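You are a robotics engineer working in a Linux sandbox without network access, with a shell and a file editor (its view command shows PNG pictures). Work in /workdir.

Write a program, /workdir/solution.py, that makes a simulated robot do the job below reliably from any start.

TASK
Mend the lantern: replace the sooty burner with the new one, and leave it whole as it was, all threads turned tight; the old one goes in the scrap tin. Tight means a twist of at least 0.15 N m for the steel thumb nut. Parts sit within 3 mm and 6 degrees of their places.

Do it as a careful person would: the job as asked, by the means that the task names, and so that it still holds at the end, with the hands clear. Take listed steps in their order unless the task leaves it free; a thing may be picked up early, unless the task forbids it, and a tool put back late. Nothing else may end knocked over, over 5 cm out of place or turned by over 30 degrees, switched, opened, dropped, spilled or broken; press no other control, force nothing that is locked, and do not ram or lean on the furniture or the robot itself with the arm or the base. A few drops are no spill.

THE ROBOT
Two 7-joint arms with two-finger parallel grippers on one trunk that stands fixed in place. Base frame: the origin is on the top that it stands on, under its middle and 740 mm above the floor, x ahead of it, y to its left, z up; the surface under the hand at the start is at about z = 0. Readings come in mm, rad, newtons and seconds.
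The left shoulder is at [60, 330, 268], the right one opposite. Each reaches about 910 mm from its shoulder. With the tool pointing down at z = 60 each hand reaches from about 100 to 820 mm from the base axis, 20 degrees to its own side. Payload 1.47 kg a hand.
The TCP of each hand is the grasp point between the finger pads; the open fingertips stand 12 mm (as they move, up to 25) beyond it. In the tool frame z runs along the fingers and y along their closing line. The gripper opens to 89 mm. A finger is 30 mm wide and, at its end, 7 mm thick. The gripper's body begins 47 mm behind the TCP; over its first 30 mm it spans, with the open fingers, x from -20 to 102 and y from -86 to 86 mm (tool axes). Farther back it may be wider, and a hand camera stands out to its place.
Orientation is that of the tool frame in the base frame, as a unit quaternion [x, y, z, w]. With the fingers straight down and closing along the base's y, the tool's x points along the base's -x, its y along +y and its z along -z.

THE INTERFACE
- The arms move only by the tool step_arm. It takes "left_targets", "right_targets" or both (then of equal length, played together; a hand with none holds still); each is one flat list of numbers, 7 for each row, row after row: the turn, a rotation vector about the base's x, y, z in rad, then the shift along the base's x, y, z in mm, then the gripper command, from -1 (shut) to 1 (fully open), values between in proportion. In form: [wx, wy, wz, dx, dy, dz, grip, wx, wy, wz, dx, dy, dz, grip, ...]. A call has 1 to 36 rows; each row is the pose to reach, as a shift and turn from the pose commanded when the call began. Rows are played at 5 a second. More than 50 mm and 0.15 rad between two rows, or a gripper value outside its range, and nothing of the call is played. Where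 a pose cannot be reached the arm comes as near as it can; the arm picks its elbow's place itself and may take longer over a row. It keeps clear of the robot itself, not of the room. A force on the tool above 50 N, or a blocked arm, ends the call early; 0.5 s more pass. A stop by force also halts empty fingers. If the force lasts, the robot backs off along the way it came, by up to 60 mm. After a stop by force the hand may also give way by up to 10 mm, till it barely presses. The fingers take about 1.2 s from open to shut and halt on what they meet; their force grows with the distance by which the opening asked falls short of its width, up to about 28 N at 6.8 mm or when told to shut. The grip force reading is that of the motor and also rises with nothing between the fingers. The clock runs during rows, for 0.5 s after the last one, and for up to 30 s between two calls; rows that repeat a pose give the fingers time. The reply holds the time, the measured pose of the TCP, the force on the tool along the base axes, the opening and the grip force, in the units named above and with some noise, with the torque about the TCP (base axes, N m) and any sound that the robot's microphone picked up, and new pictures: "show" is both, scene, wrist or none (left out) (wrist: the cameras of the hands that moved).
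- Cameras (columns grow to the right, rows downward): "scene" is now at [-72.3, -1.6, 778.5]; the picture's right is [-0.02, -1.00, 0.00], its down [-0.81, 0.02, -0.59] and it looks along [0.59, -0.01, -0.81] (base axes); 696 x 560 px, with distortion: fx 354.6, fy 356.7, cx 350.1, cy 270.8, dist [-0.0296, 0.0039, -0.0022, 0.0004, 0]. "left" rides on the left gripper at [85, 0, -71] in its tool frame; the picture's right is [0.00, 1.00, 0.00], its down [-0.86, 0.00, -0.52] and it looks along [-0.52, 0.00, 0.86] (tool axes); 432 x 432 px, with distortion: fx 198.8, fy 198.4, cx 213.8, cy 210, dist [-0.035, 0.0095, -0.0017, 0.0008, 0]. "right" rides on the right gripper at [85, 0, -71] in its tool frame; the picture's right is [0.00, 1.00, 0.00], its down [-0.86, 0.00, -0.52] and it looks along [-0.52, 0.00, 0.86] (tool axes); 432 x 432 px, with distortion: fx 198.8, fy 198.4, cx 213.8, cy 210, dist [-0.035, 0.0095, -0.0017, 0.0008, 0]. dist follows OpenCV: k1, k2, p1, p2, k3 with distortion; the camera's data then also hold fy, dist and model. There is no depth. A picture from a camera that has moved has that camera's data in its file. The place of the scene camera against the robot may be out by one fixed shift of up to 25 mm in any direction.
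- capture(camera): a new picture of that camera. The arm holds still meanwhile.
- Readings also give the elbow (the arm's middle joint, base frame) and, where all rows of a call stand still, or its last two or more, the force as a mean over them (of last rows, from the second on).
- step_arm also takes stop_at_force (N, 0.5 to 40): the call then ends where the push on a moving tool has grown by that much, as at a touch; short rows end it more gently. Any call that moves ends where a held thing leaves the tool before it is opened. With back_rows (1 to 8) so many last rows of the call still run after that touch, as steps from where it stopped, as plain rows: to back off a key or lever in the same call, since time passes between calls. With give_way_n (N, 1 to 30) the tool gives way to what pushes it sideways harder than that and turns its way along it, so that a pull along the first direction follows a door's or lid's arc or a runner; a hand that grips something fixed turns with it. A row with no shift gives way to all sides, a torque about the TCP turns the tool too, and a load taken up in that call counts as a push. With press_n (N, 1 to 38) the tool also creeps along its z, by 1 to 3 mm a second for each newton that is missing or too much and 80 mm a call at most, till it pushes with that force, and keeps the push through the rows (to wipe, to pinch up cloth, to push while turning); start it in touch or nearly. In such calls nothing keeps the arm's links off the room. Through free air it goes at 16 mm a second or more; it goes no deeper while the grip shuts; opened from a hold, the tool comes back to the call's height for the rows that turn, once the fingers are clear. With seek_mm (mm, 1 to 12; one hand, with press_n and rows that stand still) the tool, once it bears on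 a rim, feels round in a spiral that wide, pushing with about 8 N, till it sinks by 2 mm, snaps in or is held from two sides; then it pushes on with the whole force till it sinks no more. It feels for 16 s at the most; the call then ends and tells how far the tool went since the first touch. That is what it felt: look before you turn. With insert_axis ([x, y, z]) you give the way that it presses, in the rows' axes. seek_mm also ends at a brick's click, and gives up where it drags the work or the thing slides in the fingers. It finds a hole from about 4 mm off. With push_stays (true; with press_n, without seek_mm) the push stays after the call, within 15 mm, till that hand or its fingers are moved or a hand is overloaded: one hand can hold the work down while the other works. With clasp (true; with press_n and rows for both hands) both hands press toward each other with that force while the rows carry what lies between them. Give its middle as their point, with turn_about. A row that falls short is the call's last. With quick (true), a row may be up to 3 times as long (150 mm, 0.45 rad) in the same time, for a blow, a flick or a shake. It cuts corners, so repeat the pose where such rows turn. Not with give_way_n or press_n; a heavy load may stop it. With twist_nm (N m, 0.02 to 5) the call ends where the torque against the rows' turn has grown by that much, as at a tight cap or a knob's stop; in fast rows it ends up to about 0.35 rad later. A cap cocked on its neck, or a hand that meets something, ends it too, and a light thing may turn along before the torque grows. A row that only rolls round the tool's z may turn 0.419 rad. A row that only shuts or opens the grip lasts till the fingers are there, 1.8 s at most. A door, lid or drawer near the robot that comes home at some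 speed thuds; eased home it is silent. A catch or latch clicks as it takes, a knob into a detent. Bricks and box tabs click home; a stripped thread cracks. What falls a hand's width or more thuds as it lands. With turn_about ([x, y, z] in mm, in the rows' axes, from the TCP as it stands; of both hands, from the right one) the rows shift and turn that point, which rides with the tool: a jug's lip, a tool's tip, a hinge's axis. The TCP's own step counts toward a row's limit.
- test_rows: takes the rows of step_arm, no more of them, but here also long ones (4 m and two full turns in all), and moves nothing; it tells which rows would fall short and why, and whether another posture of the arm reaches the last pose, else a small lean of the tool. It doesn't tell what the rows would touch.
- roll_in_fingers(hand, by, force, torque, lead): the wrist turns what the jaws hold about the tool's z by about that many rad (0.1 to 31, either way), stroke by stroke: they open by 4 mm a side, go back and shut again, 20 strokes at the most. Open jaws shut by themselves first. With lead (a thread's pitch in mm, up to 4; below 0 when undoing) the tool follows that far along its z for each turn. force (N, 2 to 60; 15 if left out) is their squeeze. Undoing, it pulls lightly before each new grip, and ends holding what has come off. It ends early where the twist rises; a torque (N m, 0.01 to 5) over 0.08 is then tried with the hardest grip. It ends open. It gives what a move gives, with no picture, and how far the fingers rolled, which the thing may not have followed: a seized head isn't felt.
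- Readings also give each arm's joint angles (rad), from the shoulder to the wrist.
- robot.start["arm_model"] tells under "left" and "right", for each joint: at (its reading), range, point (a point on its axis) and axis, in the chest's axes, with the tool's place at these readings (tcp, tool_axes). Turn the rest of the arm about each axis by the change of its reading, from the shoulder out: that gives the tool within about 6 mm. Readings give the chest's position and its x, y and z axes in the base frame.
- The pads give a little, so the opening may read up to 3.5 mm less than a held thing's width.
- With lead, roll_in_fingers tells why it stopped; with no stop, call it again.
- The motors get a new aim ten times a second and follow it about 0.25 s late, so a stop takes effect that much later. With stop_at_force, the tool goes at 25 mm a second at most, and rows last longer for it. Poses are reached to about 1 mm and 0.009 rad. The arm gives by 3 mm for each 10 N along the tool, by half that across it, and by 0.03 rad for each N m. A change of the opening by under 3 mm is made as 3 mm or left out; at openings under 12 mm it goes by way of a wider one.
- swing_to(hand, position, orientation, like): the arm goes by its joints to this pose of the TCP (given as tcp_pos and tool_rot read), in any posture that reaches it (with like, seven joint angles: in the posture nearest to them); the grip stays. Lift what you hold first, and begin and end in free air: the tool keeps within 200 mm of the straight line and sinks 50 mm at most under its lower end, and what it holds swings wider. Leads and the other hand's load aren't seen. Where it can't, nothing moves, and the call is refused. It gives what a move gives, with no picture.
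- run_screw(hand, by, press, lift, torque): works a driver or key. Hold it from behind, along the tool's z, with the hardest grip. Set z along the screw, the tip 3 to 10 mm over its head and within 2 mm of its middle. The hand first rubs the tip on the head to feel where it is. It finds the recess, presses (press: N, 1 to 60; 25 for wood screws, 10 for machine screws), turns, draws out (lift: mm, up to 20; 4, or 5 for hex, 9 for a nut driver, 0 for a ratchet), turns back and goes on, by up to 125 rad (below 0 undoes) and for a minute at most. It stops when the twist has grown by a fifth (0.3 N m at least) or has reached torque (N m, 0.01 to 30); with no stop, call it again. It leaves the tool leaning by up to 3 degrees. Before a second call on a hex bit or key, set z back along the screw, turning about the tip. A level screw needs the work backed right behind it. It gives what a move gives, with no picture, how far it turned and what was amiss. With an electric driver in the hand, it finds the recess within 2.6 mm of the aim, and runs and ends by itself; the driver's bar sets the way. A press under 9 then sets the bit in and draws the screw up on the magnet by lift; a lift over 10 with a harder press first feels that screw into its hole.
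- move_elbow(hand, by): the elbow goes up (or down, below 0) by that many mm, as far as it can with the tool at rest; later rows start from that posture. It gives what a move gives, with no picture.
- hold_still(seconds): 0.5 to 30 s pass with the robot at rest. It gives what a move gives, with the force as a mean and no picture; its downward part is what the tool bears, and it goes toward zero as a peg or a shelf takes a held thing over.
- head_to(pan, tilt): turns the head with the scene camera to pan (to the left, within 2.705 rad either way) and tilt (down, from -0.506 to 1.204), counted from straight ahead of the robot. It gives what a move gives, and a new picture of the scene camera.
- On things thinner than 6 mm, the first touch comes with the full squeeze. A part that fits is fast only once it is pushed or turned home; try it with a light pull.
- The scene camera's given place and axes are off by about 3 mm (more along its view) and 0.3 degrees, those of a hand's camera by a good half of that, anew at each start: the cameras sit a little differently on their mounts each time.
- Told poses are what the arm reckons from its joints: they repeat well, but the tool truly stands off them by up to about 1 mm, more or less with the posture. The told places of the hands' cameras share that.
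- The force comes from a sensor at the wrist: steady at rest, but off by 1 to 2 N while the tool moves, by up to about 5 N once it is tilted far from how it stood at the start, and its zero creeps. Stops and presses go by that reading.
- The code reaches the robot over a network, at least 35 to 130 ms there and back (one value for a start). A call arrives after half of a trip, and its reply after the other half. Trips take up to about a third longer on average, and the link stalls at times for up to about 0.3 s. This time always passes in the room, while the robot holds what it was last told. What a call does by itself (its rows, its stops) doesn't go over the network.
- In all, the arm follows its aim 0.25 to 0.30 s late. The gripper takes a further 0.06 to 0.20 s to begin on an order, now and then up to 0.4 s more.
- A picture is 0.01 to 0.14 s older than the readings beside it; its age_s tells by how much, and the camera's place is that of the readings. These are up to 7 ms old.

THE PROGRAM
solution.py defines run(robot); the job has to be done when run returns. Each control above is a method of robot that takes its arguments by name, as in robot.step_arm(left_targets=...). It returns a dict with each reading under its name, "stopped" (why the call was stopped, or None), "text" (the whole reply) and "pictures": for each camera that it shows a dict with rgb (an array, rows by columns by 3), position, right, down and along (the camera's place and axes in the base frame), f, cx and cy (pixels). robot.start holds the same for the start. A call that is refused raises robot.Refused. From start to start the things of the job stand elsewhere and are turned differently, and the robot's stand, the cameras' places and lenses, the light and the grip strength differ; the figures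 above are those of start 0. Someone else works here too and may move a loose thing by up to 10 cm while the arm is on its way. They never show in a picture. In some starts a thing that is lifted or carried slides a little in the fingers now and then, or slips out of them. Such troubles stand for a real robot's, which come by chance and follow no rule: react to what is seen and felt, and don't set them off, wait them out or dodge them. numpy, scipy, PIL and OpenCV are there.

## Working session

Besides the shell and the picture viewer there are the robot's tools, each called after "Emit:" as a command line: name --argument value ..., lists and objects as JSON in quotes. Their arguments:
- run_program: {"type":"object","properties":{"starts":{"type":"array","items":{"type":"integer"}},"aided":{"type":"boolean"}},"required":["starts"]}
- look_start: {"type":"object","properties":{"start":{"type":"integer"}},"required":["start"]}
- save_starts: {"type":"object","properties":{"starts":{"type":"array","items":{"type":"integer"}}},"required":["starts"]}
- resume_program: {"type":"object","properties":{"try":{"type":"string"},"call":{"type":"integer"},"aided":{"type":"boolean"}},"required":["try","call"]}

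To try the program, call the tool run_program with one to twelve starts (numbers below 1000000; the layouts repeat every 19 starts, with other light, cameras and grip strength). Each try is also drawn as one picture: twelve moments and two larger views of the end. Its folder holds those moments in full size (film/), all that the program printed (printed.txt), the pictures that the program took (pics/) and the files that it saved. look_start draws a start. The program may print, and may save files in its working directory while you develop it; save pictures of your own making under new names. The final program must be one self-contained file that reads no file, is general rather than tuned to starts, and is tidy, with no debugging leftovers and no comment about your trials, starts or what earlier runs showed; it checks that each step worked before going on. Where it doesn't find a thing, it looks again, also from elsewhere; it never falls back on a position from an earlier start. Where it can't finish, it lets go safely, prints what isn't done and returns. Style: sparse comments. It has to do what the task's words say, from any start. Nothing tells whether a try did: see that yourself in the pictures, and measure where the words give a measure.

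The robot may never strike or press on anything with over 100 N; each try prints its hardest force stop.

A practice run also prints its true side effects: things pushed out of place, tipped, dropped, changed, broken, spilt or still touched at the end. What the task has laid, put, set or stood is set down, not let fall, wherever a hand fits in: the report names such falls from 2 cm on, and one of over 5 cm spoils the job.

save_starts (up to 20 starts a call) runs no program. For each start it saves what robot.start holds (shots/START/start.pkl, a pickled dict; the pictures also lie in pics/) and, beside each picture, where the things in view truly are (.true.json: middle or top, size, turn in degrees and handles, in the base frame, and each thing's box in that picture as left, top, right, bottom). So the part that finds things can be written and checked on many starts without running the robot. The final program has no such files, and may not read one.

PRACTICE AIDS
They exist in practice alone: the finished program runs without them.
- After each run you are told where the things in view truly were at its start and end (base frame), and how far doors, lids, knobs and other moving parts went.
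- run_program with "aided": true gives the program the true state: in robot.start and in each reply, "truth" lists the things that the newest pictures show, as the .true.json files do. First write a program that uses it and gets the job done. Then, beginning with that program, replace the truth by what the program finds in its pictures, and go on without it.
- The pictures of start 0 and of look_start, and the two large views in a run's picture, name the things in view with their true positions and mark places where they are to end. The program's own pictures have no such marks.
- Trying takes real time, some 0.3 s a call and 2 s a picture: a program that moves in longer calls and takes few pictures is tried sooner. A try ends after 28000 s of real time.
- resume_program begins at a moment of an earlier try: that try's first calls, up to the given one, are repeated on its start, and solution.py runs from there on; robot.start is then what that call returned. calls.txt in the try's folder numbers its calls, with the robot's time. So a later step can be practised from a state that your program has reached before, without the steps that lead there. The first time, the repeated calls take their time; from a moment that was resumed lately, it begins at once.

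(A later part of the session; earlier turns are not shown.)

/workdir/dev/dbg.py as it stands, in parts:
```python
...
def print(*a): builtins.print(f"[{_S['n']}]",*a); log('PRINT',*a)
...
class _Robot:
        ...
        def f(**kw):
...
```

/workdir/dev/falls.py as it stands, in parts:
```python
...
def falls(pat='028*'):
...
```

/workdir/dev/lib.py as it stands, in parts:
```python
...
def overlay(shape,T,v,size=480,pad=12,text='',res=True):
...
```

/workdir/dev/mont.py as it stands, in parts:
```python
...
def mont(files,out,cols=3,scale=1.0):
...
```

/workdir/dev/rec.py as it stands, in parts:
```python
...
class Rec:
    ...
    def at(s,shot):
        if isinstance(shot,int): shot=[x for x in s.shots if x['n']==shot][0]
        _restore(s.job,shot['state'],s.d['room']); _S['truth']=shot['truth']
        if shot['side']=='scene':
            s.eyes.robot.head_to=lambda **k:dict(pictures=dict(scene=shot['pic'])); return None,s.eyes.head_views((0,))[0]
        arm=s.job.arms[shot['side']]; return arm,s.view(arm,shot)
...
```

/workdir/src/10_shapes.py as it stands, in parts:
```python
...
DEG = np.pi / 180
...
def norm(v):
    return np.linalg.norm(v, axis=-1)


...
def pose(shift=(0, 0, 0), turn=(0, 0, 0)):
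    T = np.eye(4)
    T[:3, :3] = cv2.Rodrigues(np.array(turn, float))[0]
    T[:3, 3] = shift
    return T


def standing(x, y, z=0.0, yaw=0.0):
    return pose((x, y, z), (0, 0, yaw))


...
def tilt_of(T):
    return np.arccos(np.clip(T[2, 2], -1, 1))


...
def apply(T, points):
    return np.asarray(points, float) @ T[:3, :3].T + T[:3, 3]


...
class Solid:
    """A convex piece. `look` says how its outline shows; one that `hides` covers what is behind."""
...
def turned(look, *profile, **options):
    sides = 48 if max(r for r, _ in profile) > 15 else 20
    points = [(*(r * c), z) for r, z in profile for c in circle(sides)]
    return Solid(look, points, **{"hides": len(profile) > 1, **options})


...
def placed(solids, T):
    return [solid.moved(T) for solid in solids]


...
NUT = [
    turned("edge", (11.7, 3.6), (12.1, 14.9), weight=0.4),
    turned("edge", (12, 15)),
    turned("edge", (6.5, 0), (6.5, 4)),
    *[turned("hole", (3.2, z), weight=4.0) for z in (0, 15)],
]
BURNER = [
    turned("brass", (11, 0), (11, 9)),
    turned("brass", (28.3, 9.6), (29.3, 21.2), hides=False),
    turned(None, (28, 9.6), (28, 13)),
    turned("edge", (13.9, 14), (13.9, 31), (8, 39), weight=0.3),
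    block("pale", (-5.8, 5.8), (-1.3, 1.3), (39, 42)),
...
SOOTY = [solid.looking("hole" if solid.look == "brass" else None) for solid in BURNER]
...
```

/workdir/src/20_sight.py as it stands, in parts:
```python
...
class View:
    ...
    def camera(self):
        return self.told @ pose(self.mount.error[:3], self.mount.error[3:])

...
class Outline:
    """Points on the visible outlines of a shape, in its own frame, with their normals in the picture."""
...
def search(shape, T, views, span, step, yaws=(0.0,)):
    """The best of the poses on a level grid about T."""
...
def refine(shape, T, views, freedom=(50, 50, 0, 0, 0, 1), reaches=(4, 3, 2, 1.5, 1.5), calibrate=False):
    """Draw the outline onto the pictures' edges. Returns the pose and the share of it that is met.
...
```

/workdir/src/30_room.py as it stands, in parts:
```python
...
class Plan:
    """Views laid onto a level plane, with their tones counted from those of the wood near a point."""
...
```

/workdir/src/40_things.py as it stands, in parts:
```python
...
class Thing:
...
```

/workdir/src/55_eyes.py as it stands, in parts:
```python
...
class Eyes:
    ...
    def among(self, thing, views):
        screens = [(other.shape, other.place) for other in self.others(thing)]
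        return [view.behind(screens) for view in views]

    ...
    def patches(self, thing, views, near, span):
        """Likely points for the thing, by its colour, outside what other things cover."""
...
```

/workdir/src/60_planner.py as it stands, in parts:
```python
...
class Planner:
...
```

View /tmp/on.png

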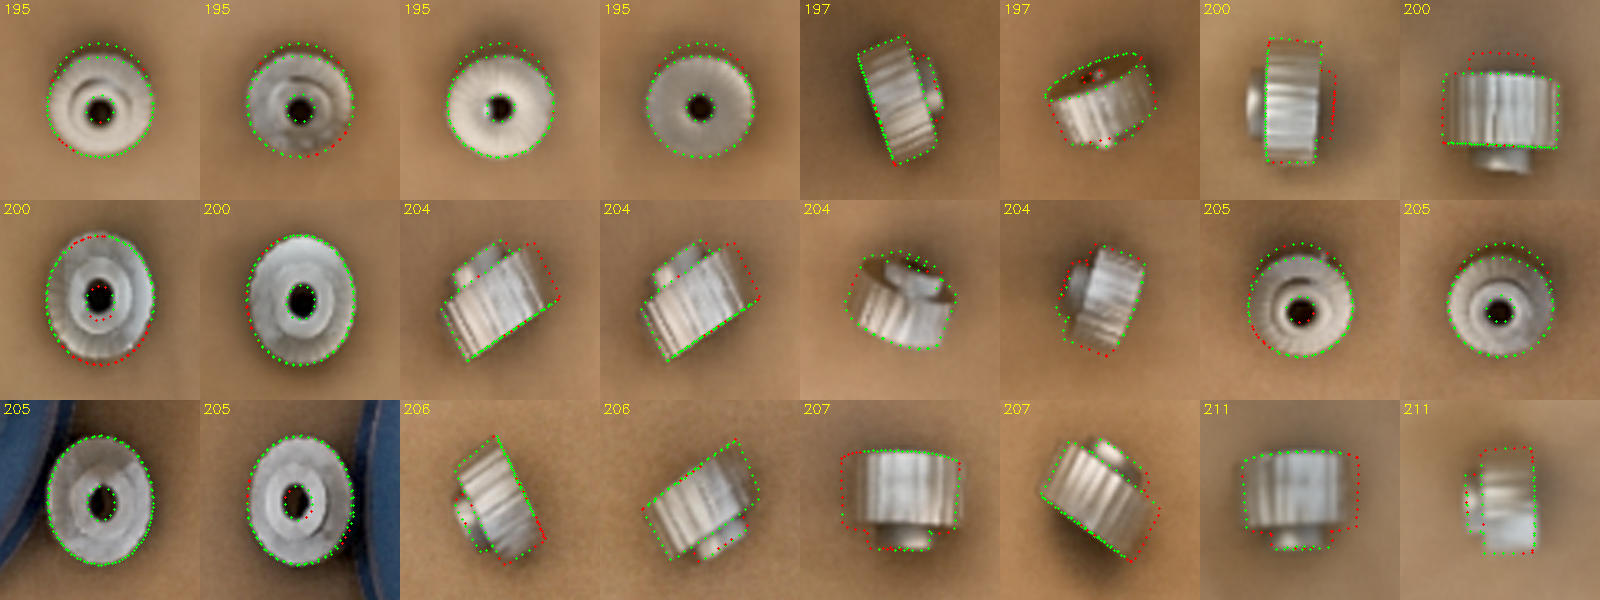

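View /tmp/ob.png

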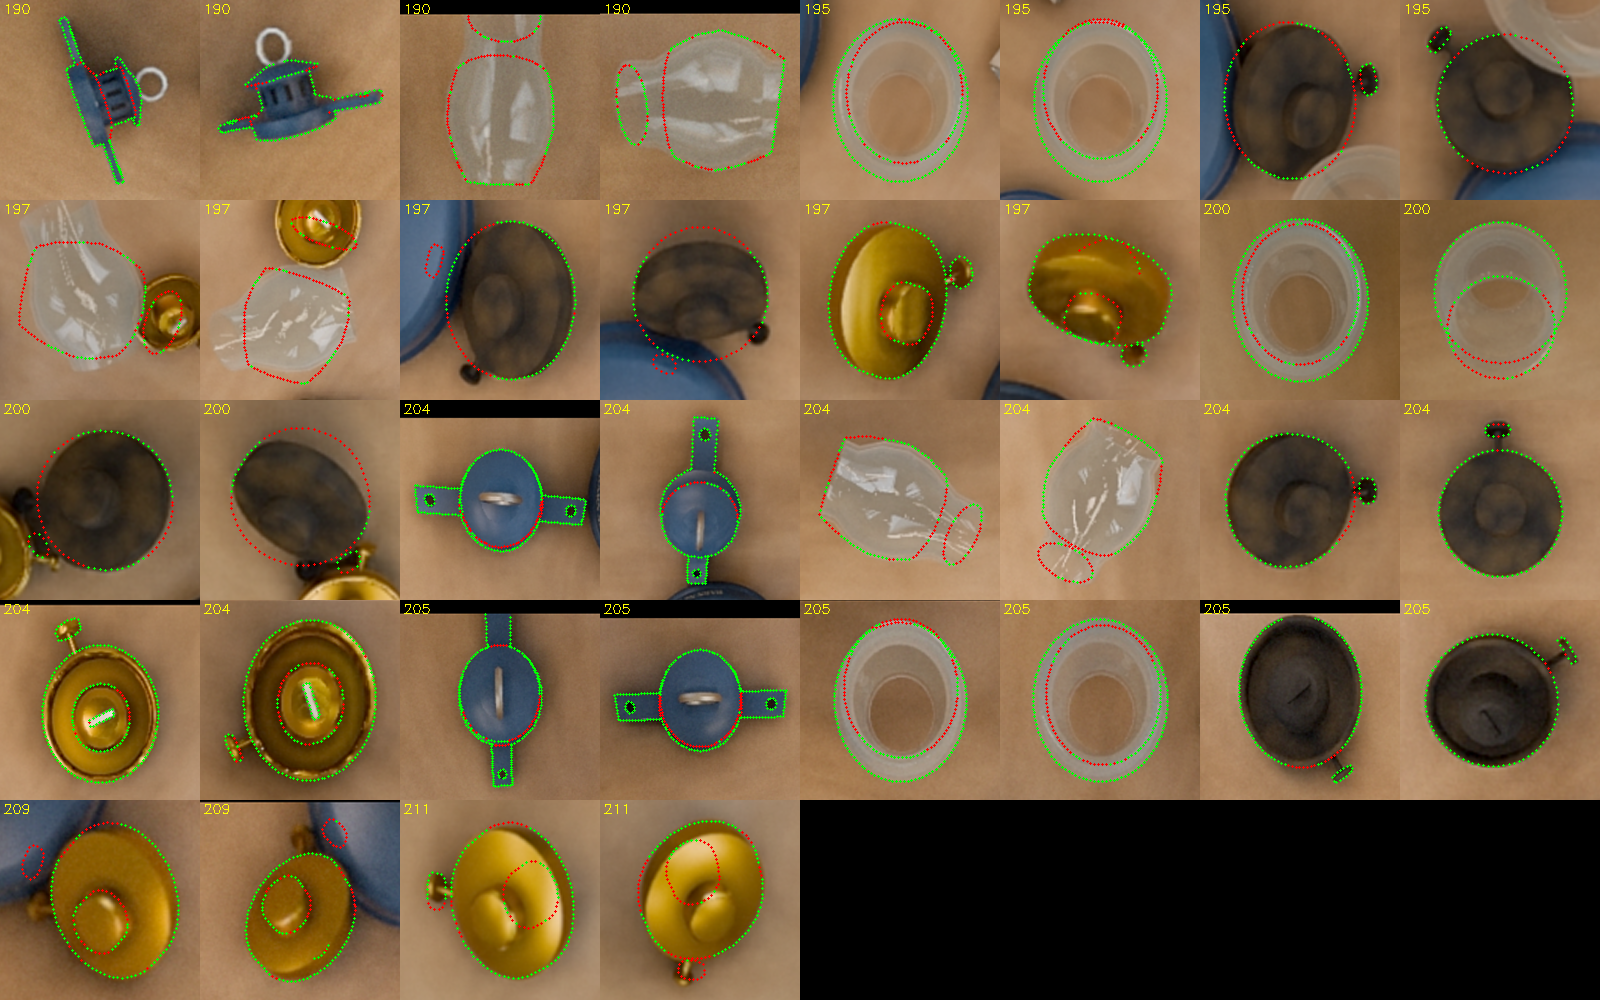

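```bash
cd /workdir && for r in 206 211; do echo == $r; grep -n -A34 "FALLSHOTS second" runs/028_start$r/log.txt | cut -c1-190; done; echo; grep -n -B14 -A3 "t_force=2 -> .* 200\." runs/028_start209/log.txt | head -24 | cut -c1-170
```

```text
== 206
297:FALLSHOTS second thumb nut [255, 258, 261, 264, 267, 270] [np.float64(647.0), np.float64(83.0), np.float64(169.0)]
298-271 498.9 swing l like=[0.4, 0.61, 0.0, 1.12, 0.0, 1.42, 0.31] osition=[646.32, 81.59, 256.0] -> [646.0, 81.5, 256.1] y-5.3 F [0.2, 0.3, 0.6] T 0.0 w 88.7 [0.375, 0.609, 0.044, 1.114, -0
299-272 499.8 step_ l targets=1 -> [646.0, 81.6, 256.1] y-5.2 F [0.1, 0.0, 0.7] T 0.0 w 88.7  
300-273 501.7 step_ l targets=1 -> [646.0, 81.6, 256.0] y-5.2 F [0.1, 0.1, 0.8] T 0.0 w 31.6  
301-274 capture {'camera': 'left'}
302-  CONFIRM lantern  (594.1 86.8 -0.0 y174.1 t0.0) q0.81[-0.1, -0.7, 0.0] err(-0.9 -1.2 -0.0 y0) truetilt 0
303-  CONFIRM second thumb nut seated (646.3 82.1 162.0 y174.1 t0.0) q0.95[0.1, -0.4, -0.0] err(-0.7 -0.9 0.0 y0) truetilt 0
304-275 502.9 step_ l targets=1 -> [646.1, 81.7, 256.0] y-5.7 F [-0.1, 0.4, 0.7] T 0.0 w 31.6  
305-276 506.2 step_ l targets=13 t_force=4 -> [645.9, 82.0, 191.8] y-5.7 F [-0.6, 0.0, 0.7] T 0.0 w 31.6  
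306-277 508.5 step_ l targets=4 -> [646.4, 82.0, 192.3] y-50.8 F [1.0, 1.3, 0.3] T -0.08 w 22.3  
307-278 509.5 step_ l targets=27 wist_nm=0.1 -> [645.6, 82.1, 192.2] y-50.7 F [-1.1, 0.6, 0.4] T 0.02 w 22.3  stopped in row 2 (left hand): the torque grew by the amount asked; the commanded
308-279 512.2 step_ l targets=4 -> [646.5, 82.1, 191.6] y-20.8 F [-2.7, -1.0, 0.3] T 0.02 w 23.5  
309-280 514.1 step_ l targets=3 -> [646.9, 82.2, 192.1] y-36.0 F [-1.4, -1.9, 0.8] T 0.01 w 24.1  
310-281 516.3 step_ l targets=3 -> [647.0, 82.8, 192.2] y-50.8 F [-0.6, 0.3, 0.6] T 0.0 w 22.0  
311-282 517.4 step_ l targets=1 -> [647.0, 82.8, 192.2] y-50.8 F [-0.3, 0.3, 0.5] T 0.0 w 28.4  
312-283 518.9 hold_ l seconds=0.8 -> [647.0, 82.8, 192.2] y-50.8 F [-0.1, 0.3, 0.4] T -0.01 w 28.4  
313-284 520.6 step_ l targets=3 -> [646.9, 83.1, 192.8] y-50.8 F [-0.2, 0.3, 0.6] T -0.01 w 22.0  
314-285 521.5 step_ l targets=1 -> [646.9, 83.1, 192.8] y-50.8 F [-0.6, 0.6, 2.4] T 0.0 w 22.0  
315-286 522.4 step_ l targets=1 -> [647.2, 83.0, 192.7] y-48.3 F [-1.1, 1.1, 4.2] T -0.27 w 22.3  
316-287 523.2 step_ l targets=1 -> [647.4, 83.1, 192.9] y-45.4 F [-0.7, 1.2, 4.1] T -0.27 w 22.3  
317-288 524.1 step_ l targets=1 -> [647.6, 82.9, 192.9] y-42.5 F [-1.6, 1.6, 5.7] T -0.27 w 22.3  
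318-289 525.0 step_ l targets=1 -> [648.1, 82.9, 192.7] y-39.3 F [-1.7, 1.1, 5.6] T -0.23 w 22.3  
319-290 525.9 step_ l targets=1 -> [648.0, 83.7, 192.6] y-36.4 F [-1.6, 2.1, 6.2] T -0.25 w 22.3  
320-291 526.9 step_ l targets=1 -> [647.7, 83.4, 192.6] y-33.5 F [-1.5, 1.7, 5.9] T -0.28 w 22.3  
321-292 527.8 step_ l targets=1 -> [647.7, 83.2, 192.6] y-30.2 F [-1.5, 1.5, 5.7] T -0.26 w 22.3  
322-293 528.6 step_ l targets=1 -> [648.1, 82.9, 192.7] y-27.5 F [-1.2, 1.2, 5.7] T -0.25 w 22.3  
323-  WRENCH second thumb nut 1 0.26
324-294 529.8 step_ l targets=7 t_force=2 -> [647.9, 83.1, 192.7] y-27.4 F [0.0, 0.5, 1.4] T -0.16 w 22.3  stopped in row 3 (left hand): the force on the tool changed by as much as was asked
325-295 532.3 step_ l targets=4 -> [646.7, 83.4, 191.7] y-50.3 F [1.6, 1.9, 0.5] T 0.0 w 24.1  
326-296 533.2 step_ l targets=4 wist_nm=0.1 -> [644.7, 81.1, 191.7] y-49.3 F [-2.7, -1.2, 1.1] T 0.03 w 22.3  stopped in row 2 (left hand): the torque grew by the amount asked; the commanded
327-297 534.6 step_ l targets=7 t_force=2 -> [645.7, 83.4, 191.8] y-49.2 F [-0.3, 0.9, 0.7] T 0.02 w 22.3  stopped in row 4 (left hand): the force on the tool changed by as much as was asked
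328-298 536.5 step_ l targets=3 -> [646.6, 82.0, 191.8] y-50.9 F [-2.9, -1.2, 0.9] T 0.02 w 22.3  
329-299 538.0 step_ l targets=4 wist_nm=0.1 -> [647.9, 84.0, 192.1] y39.4 F [1.4, 1.2, 0.8] T 0.0 w 22.3  
330-300 539.7 step_ l targets=7 t_force=2 -> [647.5, 83.4, 194.5] y39.3 F [0.5, 0.9, 0.7] T -0.01 w 22.3  stopped in row 5 (left hand): the force on the tool changed by as much as was asked;
331-301 542.6 step_ l targets=6 -> [645.7, 81.4, 191.4] y-50.9 F [-2.1, -1.6, 1.0] T -0.01 w 23.5  
== 211
324:FALLSHOTS second thumb nut [280, 283, 286, 289, 292, 295] [np.float64(657.0), np.float64(93.0), np.float64(169.0)]
325-296 513.1 swing l like=[0.38, 0.64, 0.0, 1.07, 0.0, 1.44, 1.25] osition=[657.33, 93.64, 256.0] -> [657.6, 93.7, 255.9] y49.8 F [-0.3, 0.3, 0.0] T -0.01 w 88.8 [0.387, 0.644, -0.017, 1.05
326-297 513.9 step_ l targets=1 -> [657.6, 93.7, 255.8] y49.8 F [-0.1, 0.2, 0.1] T -0.01 w 88.8  
327-298 515.5 step_ l targets=1 -> [657.6, 93.7, 255.8] y49.8 F [-0.2, 0.2, 0.0] T -0.01 w 31.8  
328-299 capture {'camera': 'left'}
329-  CONFIRM lantern  (623.3 54.4 0.0 y-130.9 t0.0) q0.80[-0.2, -0.1, 0.0] err(-0.7 0.4 0.0 y-1) truetilt 0
330-  CONFIRM second thumb nut seated (657.1 93.5 162.0 y-130.9 t0.0) q0.96[0.5, -0.6, 0.0] err(0.1 0.5 -0.0 y0) truetilt 0
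331-300 516.6 step_ l targets=1 -> [657.6, 93.7, 255.8] y49.3 F [0.1, 0.2, 0.1] T 0.0 w 31.8  
332-301 520.0 step_ l targets=13 t_force=4 -> [657.6, 94.2, 192.0] y49.3 F [0.0, 0.5, -0.1] T 0.0 w 31.8  
333-302 522.4 step_ l targets=4 -> [657.2, 93.7, 191.8] y3.9 F [0.2, 0.4, -0.2] T -0.03 w 23.7  
334-303 524.5 step_ l targets=27 wist_nm=0.1 -> [657.4, 94.6, 192.0] y19.2 F [-0.2, 1.6, -0.1] T 0.01 w 22.6  stopped in row 6 (left hand): the torque grew by the amount asked; the commanded
335-304 526.1 step_ l targets=3 -> [656.2, 92.9, 192.3] y33.8 F [-0.1, 3.5, 0.1] T -0.07 w 23.7  
336-305 528.4 step_ l targets=3 -> [656.0, 92.7, 191.9] y18.9 F [0.1, 2.3, 0.0] T 0.01 w 22.6  
337-306 531.8 step_ l targets=3 -> [656.6, 92.6, 191.9] y3.7 F [-0.8, 2.8, 0.5] T -0.02 w 23.7  
338-307 533.0 step_ l targets=1 -> [656.1, 91.8, 191.9] y3.7 F [0.9, 1.5, 0.0] T 0.0 w 28.9  
339-308 534.4 hold_ l seconds=0.8 -> [656.1, 91.9, 191.9] y3.7 F [0.8, 1.3, 0.0] T 0.0 w 28.9  
340-309 536.6 step_ l targets=3 -> [655.9, 91.8, 192.3] y18.9 F [-0.3, 0.0, 0.0] T 0.0 w 22.6  
341-310 537.4 step_ l targets=1 -> [655.9, 91.8, 192.3] y18.9 F [-0.7, 0.6, 2.0] T 0.0 w 22.6  
342-311 538.2 step_ l targets=1 -> [656.0, 91.7, 192.3] y21.5 F [-0.7, 1.0, 3.5] T -0.17 w 22.6  
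343-312 539.0 step_ l targets=1 -> [656.0, 91.6, 192.2] y24.2 F [-1.8, 1.5, 4.7] T -0.28 w 22.6  
344-313 539.8 step_ l targets=1 -> [656.2, 91.6, 192.2] y27.3 F [-1.3, 1.2, 4.9] T -0.27 w 22.6  
345-314 540.6 step_ l targets=1 -> [656.4, 91.6, 192.6] y30.3 F [-0.7, 1.2, 5.1] T -0.29 w 22.6  
346-315 541.4 step_ l targets=1 -> [656.3, 91.4, 192.6] y33.4 F [-1.1, 1.5, 4.6] T -0.31 w 22.6  
347-316 542.2 step_ l targets=1 -> [656.3, 91.4, 192.6] y36.2 F [-0.4, 1.0, 3.6] T -0.28 w 22.6  
348-317 543.0 step_ l targets=1 -> [656.3, 91.3, 192.6] y39.3 F [-0.8, 1.2, 5.1] T -0.28 w 22.6  
349-318 543.9 step_ l targets=1 -> [656.4, 90.4, 192.4] y42.5 F [-1.3, 0.9, 5.3] T -0.28 w 22.6  
350-  WRENCH second thumb nut 1 0.29
351-319 545.0 step_ l targets=7 t_force=2 -> [656.4, 90.6, 192.4] y42.5 F [0.4, 0.6, 1.1] T -0.02 w 22.6  stopped in row 3 (left hand): the force on the tool changed by as much as was asked;
352-320 547.4 step_ l targets=4 -> [656.0, 92.6, 191.3] y4.2 F [0.6, -1.8, 0.5] T -0.02 w 23.3  
353-321 550.4 step_ l targets=4 wist_nm=0.1 -> [656.9, 93.8, 194.5] y94.2 F [-0.2, 0.9, 0.0] T -0.01 w 23.3  
354-322 553.2 step_ l targets=7 t_force=2 -> [656.2, 94.4, 199.0] y94.1 F [-0.2, 0.6, -0.4] T -0.01 w 23.3  
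355-323 554.8 step_ l targets=5 t_force=4 -> [656.6, 94.0, 208.4] y94.2 F [0.0, 0.6, -0.6] T -0.01 w 23.3  
356-324 555.8 step_ l targets=2 -> [656.6, 94.0, 208.3] y94.1 F [0.0, 0.7, -0.5] T -0.01 w 23.3  
357-325 557.4 step_ l targets=5 -> [656.3, 94.1, 256.6] y94.1 F [0.1, 0.5, -0.5] T -0.01 w 23.3  
358-326 559.5 swing l like=[0.29, 0.21, 0.0, 2.18, 0.0, 0.75, 1.94] osition=[520.0, 195.0, 98.0] -> [519.2, 195.3, 97.7] y94.6 F [0.2, 0.8, -0.6] T 0.0 w 23.3 [0.286, 0.213, -0.002, 2.183, -

147-134 233.3 step_ l targets=4 wist_nm=0.1 -> [601.6, 49.6, 192.1] y73.3 F [0.1, 0.2, 0.0] T -0.03 w 22.3  
148-135 236.5 step_ l targets=6 -> [601.7, 49.6, 191.7] y-16.6 F [0.0, -0.5, -0.3] T -0.02 w 22.3  
149-136 238.7 step_ l targets=4 wist_nm=0.1 -> [601.5, 50.0, 192.0] y73.5 F [0.8, -0.8, -2.3] T 0.01 w 22.3  
150-137 capture {'camera': 'left'}
151-  CONFIRM lantern  (645.9 75.3 -0.0 y-150.5 t0.0) q0.86[-0.1, -1.1, -0.0] err(-1.1 -0.7 -0.0 y-0) truetilt 0
152-  CONFIRM first thumb nut seated (600.6 49.1 161.0 y-150.5 t0.0) q0.97[0.7, 0.6, 0.0] err(-1.4 -0.9 0.0 y0) truetilt 0
153-138 242.8 step_ l targets=6 -> [601.7, 49.5, 193.5] y-16.6 F [-0.7, 0.1, 2.4] T -0.01 w 22.3  
154-139 244.2 step_ l targets=4 wist_nm=0.1 -> [601.6, 50.5, 193.7] y73.5 F [-0.7, 0.0, 2.4] T -0.03 w 22.3  
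155-140 247.0 step_ l targets=6 -> [601.7, 49.8, 192.7] y-16.7 F [0.0, -1.0, 0.7] T -0.02 w 22.3  
156-141 248.4 step_ l targets=4 wist_nm=0.1 -> [601.4, 50.4, 192.7] y73.4 F [-0.4, -0.2, 0.5] T -0.03 w 22.3  
157-142 251.4 step_ l targets=6 -> [601.5, 50.0, 192.5] y-16.8 F [0.4, -0.7, 0.3] T -0.01 w 22.3  
158-143 252.8 step_ l targets=4 wist_nm=0.1 -> [601.8, 49.8, 193.0] y73.4 F [-1.6, -0.1, -0.2] T 0.02 w 22.3  
159-144 255.8 step_ l targets=6 -> [601.5, 49.8, 193.1] y-16.8 F [-0.5, 0.3, 0.4] T -0.01 w 22.3  
160-145 257.2 step_ l targets=4 wist_nm=0.1 -> [601.6, 50.5, 193.8] y73.3 F [-1.4, -1.0, 0.5] T -0.01 w 22.3  
161:146 259.2 step_ l targets=7 t_force=2 -> [601.7, 50.1, 200.7] y73.2 F [-0.2, 0.0, -0.1] T 0.0 w 22.3  
162-147 260.8 step_ l targets=5 t_force=4 -> [601.9, 50.0, 209.8] y73.2 F [-0.1, 0.0, -0.5] T -0.01 w 22.3  
163-148 261.8 step_ l targets=2 -> [601.6, 50.1, 209.9] y73.2 F [0.2, -0.1, -0.5] T -0.01 w 22.3  
164-149 263.0 step_ l targets=5 -> [602.0, 50.7, 255.1] y73.1 F [-0.2, 0.6, 1.2] T 0.01 w 0.0  stopped in row 4 (left hand): the held thing left the tool; the commanded p
```

```bash
cd /workdir && cp -r src /tmp/src_before_recovery
cd dev && cat > u2.py <<'E'
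from falls import *
NUT[:]=[turned("edge", (11.7, 3.6), (12.1, 14.9), weight=0.4), turned("edge", (12, 15)), turned("edge",(11.4,3.6)), turned("edge", (6.5, 0), (6.5, 4),weight=3.0), *[turned("hole", (3.2, z), weight=4.0) for z in (0, 15)]]
SOOTY[:]=[Solid(s.look and "dark", s.points, weight=s.weight) for s in BURNER]
B=((0,0),(139,33),(139,-33),(149,0))
RESTS={'grey':((0,0),(90,0),(180,0)),'brass':B,'soot':B,'blue':((0,0),(100,0),(100,22),(100,-22)),'glass':((0,0),(102,0))}
def rest_pose(thing,tilt,spin):
    T=pose(turn=(tilt*DEG,0,0))@pose(turn=(0,0,spin*DEG))
    P=apply(T,np.vstack([s.points for s in thing.shape]))
    return pose((*-apply(T,thing.bulk[0,:3])[:2],-P[:,2].min()))@T
def lying(self,thing,views,point):
    views=self.among(thing,views); fits=[]; step=thing.radius/12+0.5
    for tilt,spin in RESTS[thing.colour]:
        rest=rest_pose(thing,tilt,spin); shape=placed(thing.shape,rest)
        flat=tilt%180==0 and thing.round
        for half in (0,) if flat else (0,180):
            T=search(shape,standing(*point),views,7*step,step,(0,) if flat else (half+np.arange(0,180,8))*DEG)[0]
            T,q=refine(shape,T,views,(9,9,0.5,0.04,0.04,0 if flat else 0.2))
            seen=sum(Outline(shape,T,v).weights.sum() for v in views)
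            fits.append((T@rest,q,(q-.3)*seen))
    return fits
ims=[]
for R,th,shots,tr,frm in falls():
    if sys.argv[1]=='n' and th.shape is not NUT or sys.argv[1]=='b' and th.shape is NUT: continue
    V=[R.at(s) for s in shots]; V=[(s,v) for s,(a,v) in zip(shots,V) if a]
    far=[v for s,v in V if abs(v.camera[2,3]-360)<6]; close=[v for s,v in V if abs(v.camera[2,3]-360)>=6]
    th.lost=True; c=np.array(tr['centre']); t0=time.time()
    pl=Plan.patches; sc=[]
    def spy(*a): r=pl(*a); sc[:]=[round(float(s),2) for p,s in r]; return r
    Plan.patches=spy
    pts=R.eyes.patches(th,far,frm[:2,3],450); d=[round(norm(p-c[:2])) for p in pts]; Plan.patches=pl
    print(R.name[-3:],th.name[:5],'t',tr['tilt'],'z',c[2],'patch',list(zip(d,sc))[:3],end=' ')
    if not d or min(d)>30 or not close: print(); continue
    p=pts[int(np.argmin(d))]; fits=lying(R.eyes,th,close,p); fits.sort(key=lambda f:-f[2]); T,q,e=fits[0]
    print(len(close),' '.join(f't{tilt_of(T)/DEG:.0f}:{q:.2f}/{e:.0f}' for T,q,e in fits[:4]),round(time.time()-t0,1))
    ims+=[overlay(th.shape,T,v,200,text=R.name[-3:]) for v in (close*2)[:2]]
mont(ims,'/tmp/o'+sys.argv[1]+'.png',8)
E
(python u2.py n > /tmp/s5n.txt 2>&1 & python u2.py b > /tmp/s5b.txt 2>&1; wait); cat /tmp/s5n.txt /tmp/s5b.txt
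```

```text
190 first t 90 z 167.0 patch [(356, 0.33), (320, 0.32), (346, 0.26)] 
195 first t 180 z 8.0 patch [(6, 0.94), (181, 0.39), (236, 0.36)] 3 t180:0.80/213 t0:0.72/121 t89:0.51/62 t90:0.44/42 1.5
195 secon t 0 z 8.0 patch [(262, 1.0), (4, 0.98), (367, 0.39)] 2 t0:0.92/120 t178:0.60/86 t88:0.52/44 t88:0.36/12 0.9
197 first t 90 z 11.0 patch [(9, 0.66), (7, 0.66), (255, 0.4)] 3 t90:0.58/92 t179:0.43/57 t88:0.35/16 t0:0.29/-3 1.5
197 secon t 90 z 11.0 patch [(6, 0.58), (716, 0.56), (713, 0.56)] 
200 first t 90 z 11.0 patch [(3, 0.72), (411, 0.36), (342, 0.24)] 3 t90:0.68/124 t92:0.57/95 t178:0.38/44 t0:0.29/-3 1.6
200 secon t 180 z 8.0 patch [(3, 0.94), (207, 0.36), (341, 0.26)] 3 t178:0.65/195 t1:0.72/145 t89:0.48/64 t87:0.45/50 1.5
204 first t 90 z 11.0 patch [(7, 0.75), (228, 0.27), (74, 0.26)] 1 t92:0.70/50 t90:0.51/25 t179:0.42/23 t0:0.30/-0 0.6
204 secon t 90 z 11.0 patch [(12, 0.81), (450, 0.76), (489, 0.26)] 3 t90:0.65/101 t89:0.45/44 t179:0.40/39 t1:0.32/7 1.3
205 first t 180 z 8.0 patch [(2, 0.92), (424, 0.26), (185, 0.22)] 3 t179:0.78/204 t2:0.72/121 t91:0.58/84 t91:0.55/76 1.6
205 secon t 168 z 10.0 patch [(2, 0.95), (213, 0.81), (215, 0.81)] 2 t175:0.81/196 t1:0.91/149 t91:0.51/56 t88:0.47/45 1.1
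206 first t 90 z 11.0 patch [(5, 0.75), (421, 0.29), (430, 0.22)] 3 t88:0.68/121 t89:0.49/66 t178:0.37/36 t0:0.34/12 1.5
206 secon t 0 z 169.0 patch [(269, 0.8), (199, 0.27), (221, 0.22)] 
207 first t 90 z 11.0 patch [(5, 0.75), (366, 0.26), (407, 0.2)] 3 t91:0.70/131 t91:0.70/130 t179:0.39/43 t0:0.35/16 1.4
209 secon t 0 z 169.0 patch [(116, 0.68), (308, 0.62), (312, 0.62)] 
211 first t 90 z 11.0 patch [(7, 0.69), (268, 0.42), (315, 0.24)] 3 t91:0.56/82 t178:0.38/41 t90:0.32/6 t0:0.32/5 1.4
211 secon t 0 z 169.0 patch [(198, 0.71), (203, 0.71), (277, 0.34)] 
190 hood t 100 z 26.0 patch [(13, 0.56)] 3 t101:0.78/302 t100:0.60/189 t100:0.53/145 t95:0.30/-1 5.8
190 globe t 104 z 36.0 patch [(13, 0.32), (301, 0.29), (32, 0.28)] 3 t105:0.51/81 t2:0.25/-34 t101:0.19/-40 1.3
195 globe t 0 z 50.0 patch [(3, 0.61), (400, 0.45), (143, 0.38)] 3 t2:0.51/162 t101:0.30/2 t103:0.19/-44 1.2
195 sooty t 139 z 16.0 patch [(4, 0.58), (282, 0.09), (295, 0.04)] 3 t142:0.65/141 t152:0.52/90 t142:0.49/74 t138:0.53/53 4.1
195 new b t 0 z 57.0 patch [(447, 0.17), (450, 0.08)] 
197 hood t 0 z 178.0 patch [(75, 0.16), (71, 0.11)] 
197 globe t 103 z 35.0 patch [(12, 0.54), (221, 0.46), (357, 0.4)] 3 t105:0.51/73 t104:0.30/1 t2:0.23/-39 1.2
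197 sooty t 139 z 16.0 patch [(12, 0.87), (326, 0.07), (310, 0.06)] 2 t140:0.80/124 t140:0.74/75 t147:0.59/71 t150:0.53/40 2.9
197 new b t 139 z 16.0 patch [(4, 0.79)] 3 t138:0.79/248 t138:0.59/143 t140:0.59/142 t139:0.57/139 4.6
200 hood t 0 z 178.0 patch [(73, 0.16), (77, 0.15), (243, 0.05)] 
200 globe t 0 z 50.0 patch [(6, 0.73), (122, 0.25), (164, 0.23)] 3 t2:0.58/172 t101:0.16/-38 t101:0.14/-58 1.4
200 sooty t 139 z 16.0 patch [(3, 0.68)] 3 t139:0.78/150 t138:0.56/85 t150:0.52/71 t1:0.40/33 4.5
200 new b t 0 z 57.0 patch [(338, 0.32), (323, 0.24), (389, 0.18)] 
204 hood t 0 z 34.0 patch [(1, 0.68), (384, 0.07)] 3 t0:0.85/430 t0:0.85/428 t98:0.26/-26 t99:0.24/-40 6.4
204 globe t 99 z 36.0 patch [(6, 0.64), (112, 0.27), (334, 0.26)] 3 t101:0.45/54 t101:0.25/-18 t2:0.24/-34 1.1
204 sooty t 149 z 16.0 patch [(1, 0.66), (305, 0.09), (362, 0.06)] 3 t148:0.94/220 t148:0.94/220 t142:0.79/167 t143:0.79/166 3.8
204 new b t 0 z 21.0 patch [(3, 0.93), (664, 0.49), (698, 0.41)] 2 t1:0.90/232 t1:0.71/156 t149:0.51/89 t148:0.47/69 3.0
205 hood t 0 z 34.0 patch [(3, 0.68)] 3 t0:0.82/435 t0:0.81/433 t99:0.25/-38 t101:0.20/-69 6.8
205 globe t 0 z 50.0 patch [(7, 0.64), (437, 0.32), (164, 0.3)] 3 t2:0.51/160 t102:0.23/-26 t102:0.23/-27 1.3
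205 sooty t 0 z 21.0 patch [(5, 0.88), (300, 0.08)] 3 t0:0.86/207 t145:0.61/120 t152:0.60/118 t145:0.57/104 4.2
205 new b t 64 z 62.0 patch [] 
206 new b t 0 z 161.0 patch [(447, 0.05)] 
209 new b t 139 z 16.0 patch [(2, 0.99)] 2 t137:0.72/156 t138:0.58/101 t139:0.52/79 t138:0.52/79 3.8
211 new b t 139 z 16.0 patch [(2, 0.91), (463, 0.4), (437, 0.33)] 3 t138:0.75/221 t138:0.56/129 t149:0.47/83 t1:0.48/83 5.1
```

```bash
cd /tmp && python -c "
import cv2,numpy as np
a=cv2.imread('on.png');b=cv2.imread('ob.png');cv2.imwrite('oo.png',cv2.resize(np.vstack([a,b]),None,fx=.75,fy=.75,interpolation=cv2.INTER_AREA))"; cd /workdir; grep -h "CONFIRM.*seated" runs/027*/log.txt | sed -E 's/.*CONFIRM (.*) seated.* q([0-9.]+).*/\1 \2/' | sed 's/first //;s/second //' | python -c "
import sys,collections,numpy as np
d=collections.defaultdict(list)
for l in sys.stdin: *n,q=l.split(); d[' '.join(n)].append(float(q))
for k,v in d.items(): print(k,len(v),np.percentile(v,[0,10,50,100]))"
```

```text
thumb nut 43 [0.86 0.9  0.95 0.98]
hood 22 [0.79  0.81  0.825 0.86 ]
globe 22 [0.41  0.472 0.625 0.85 ]
sooty burner 12 [0.55  0.611 0.69  0.87 ]
new burner 10 [0.8   0.809 0.85  0.92 ]
```

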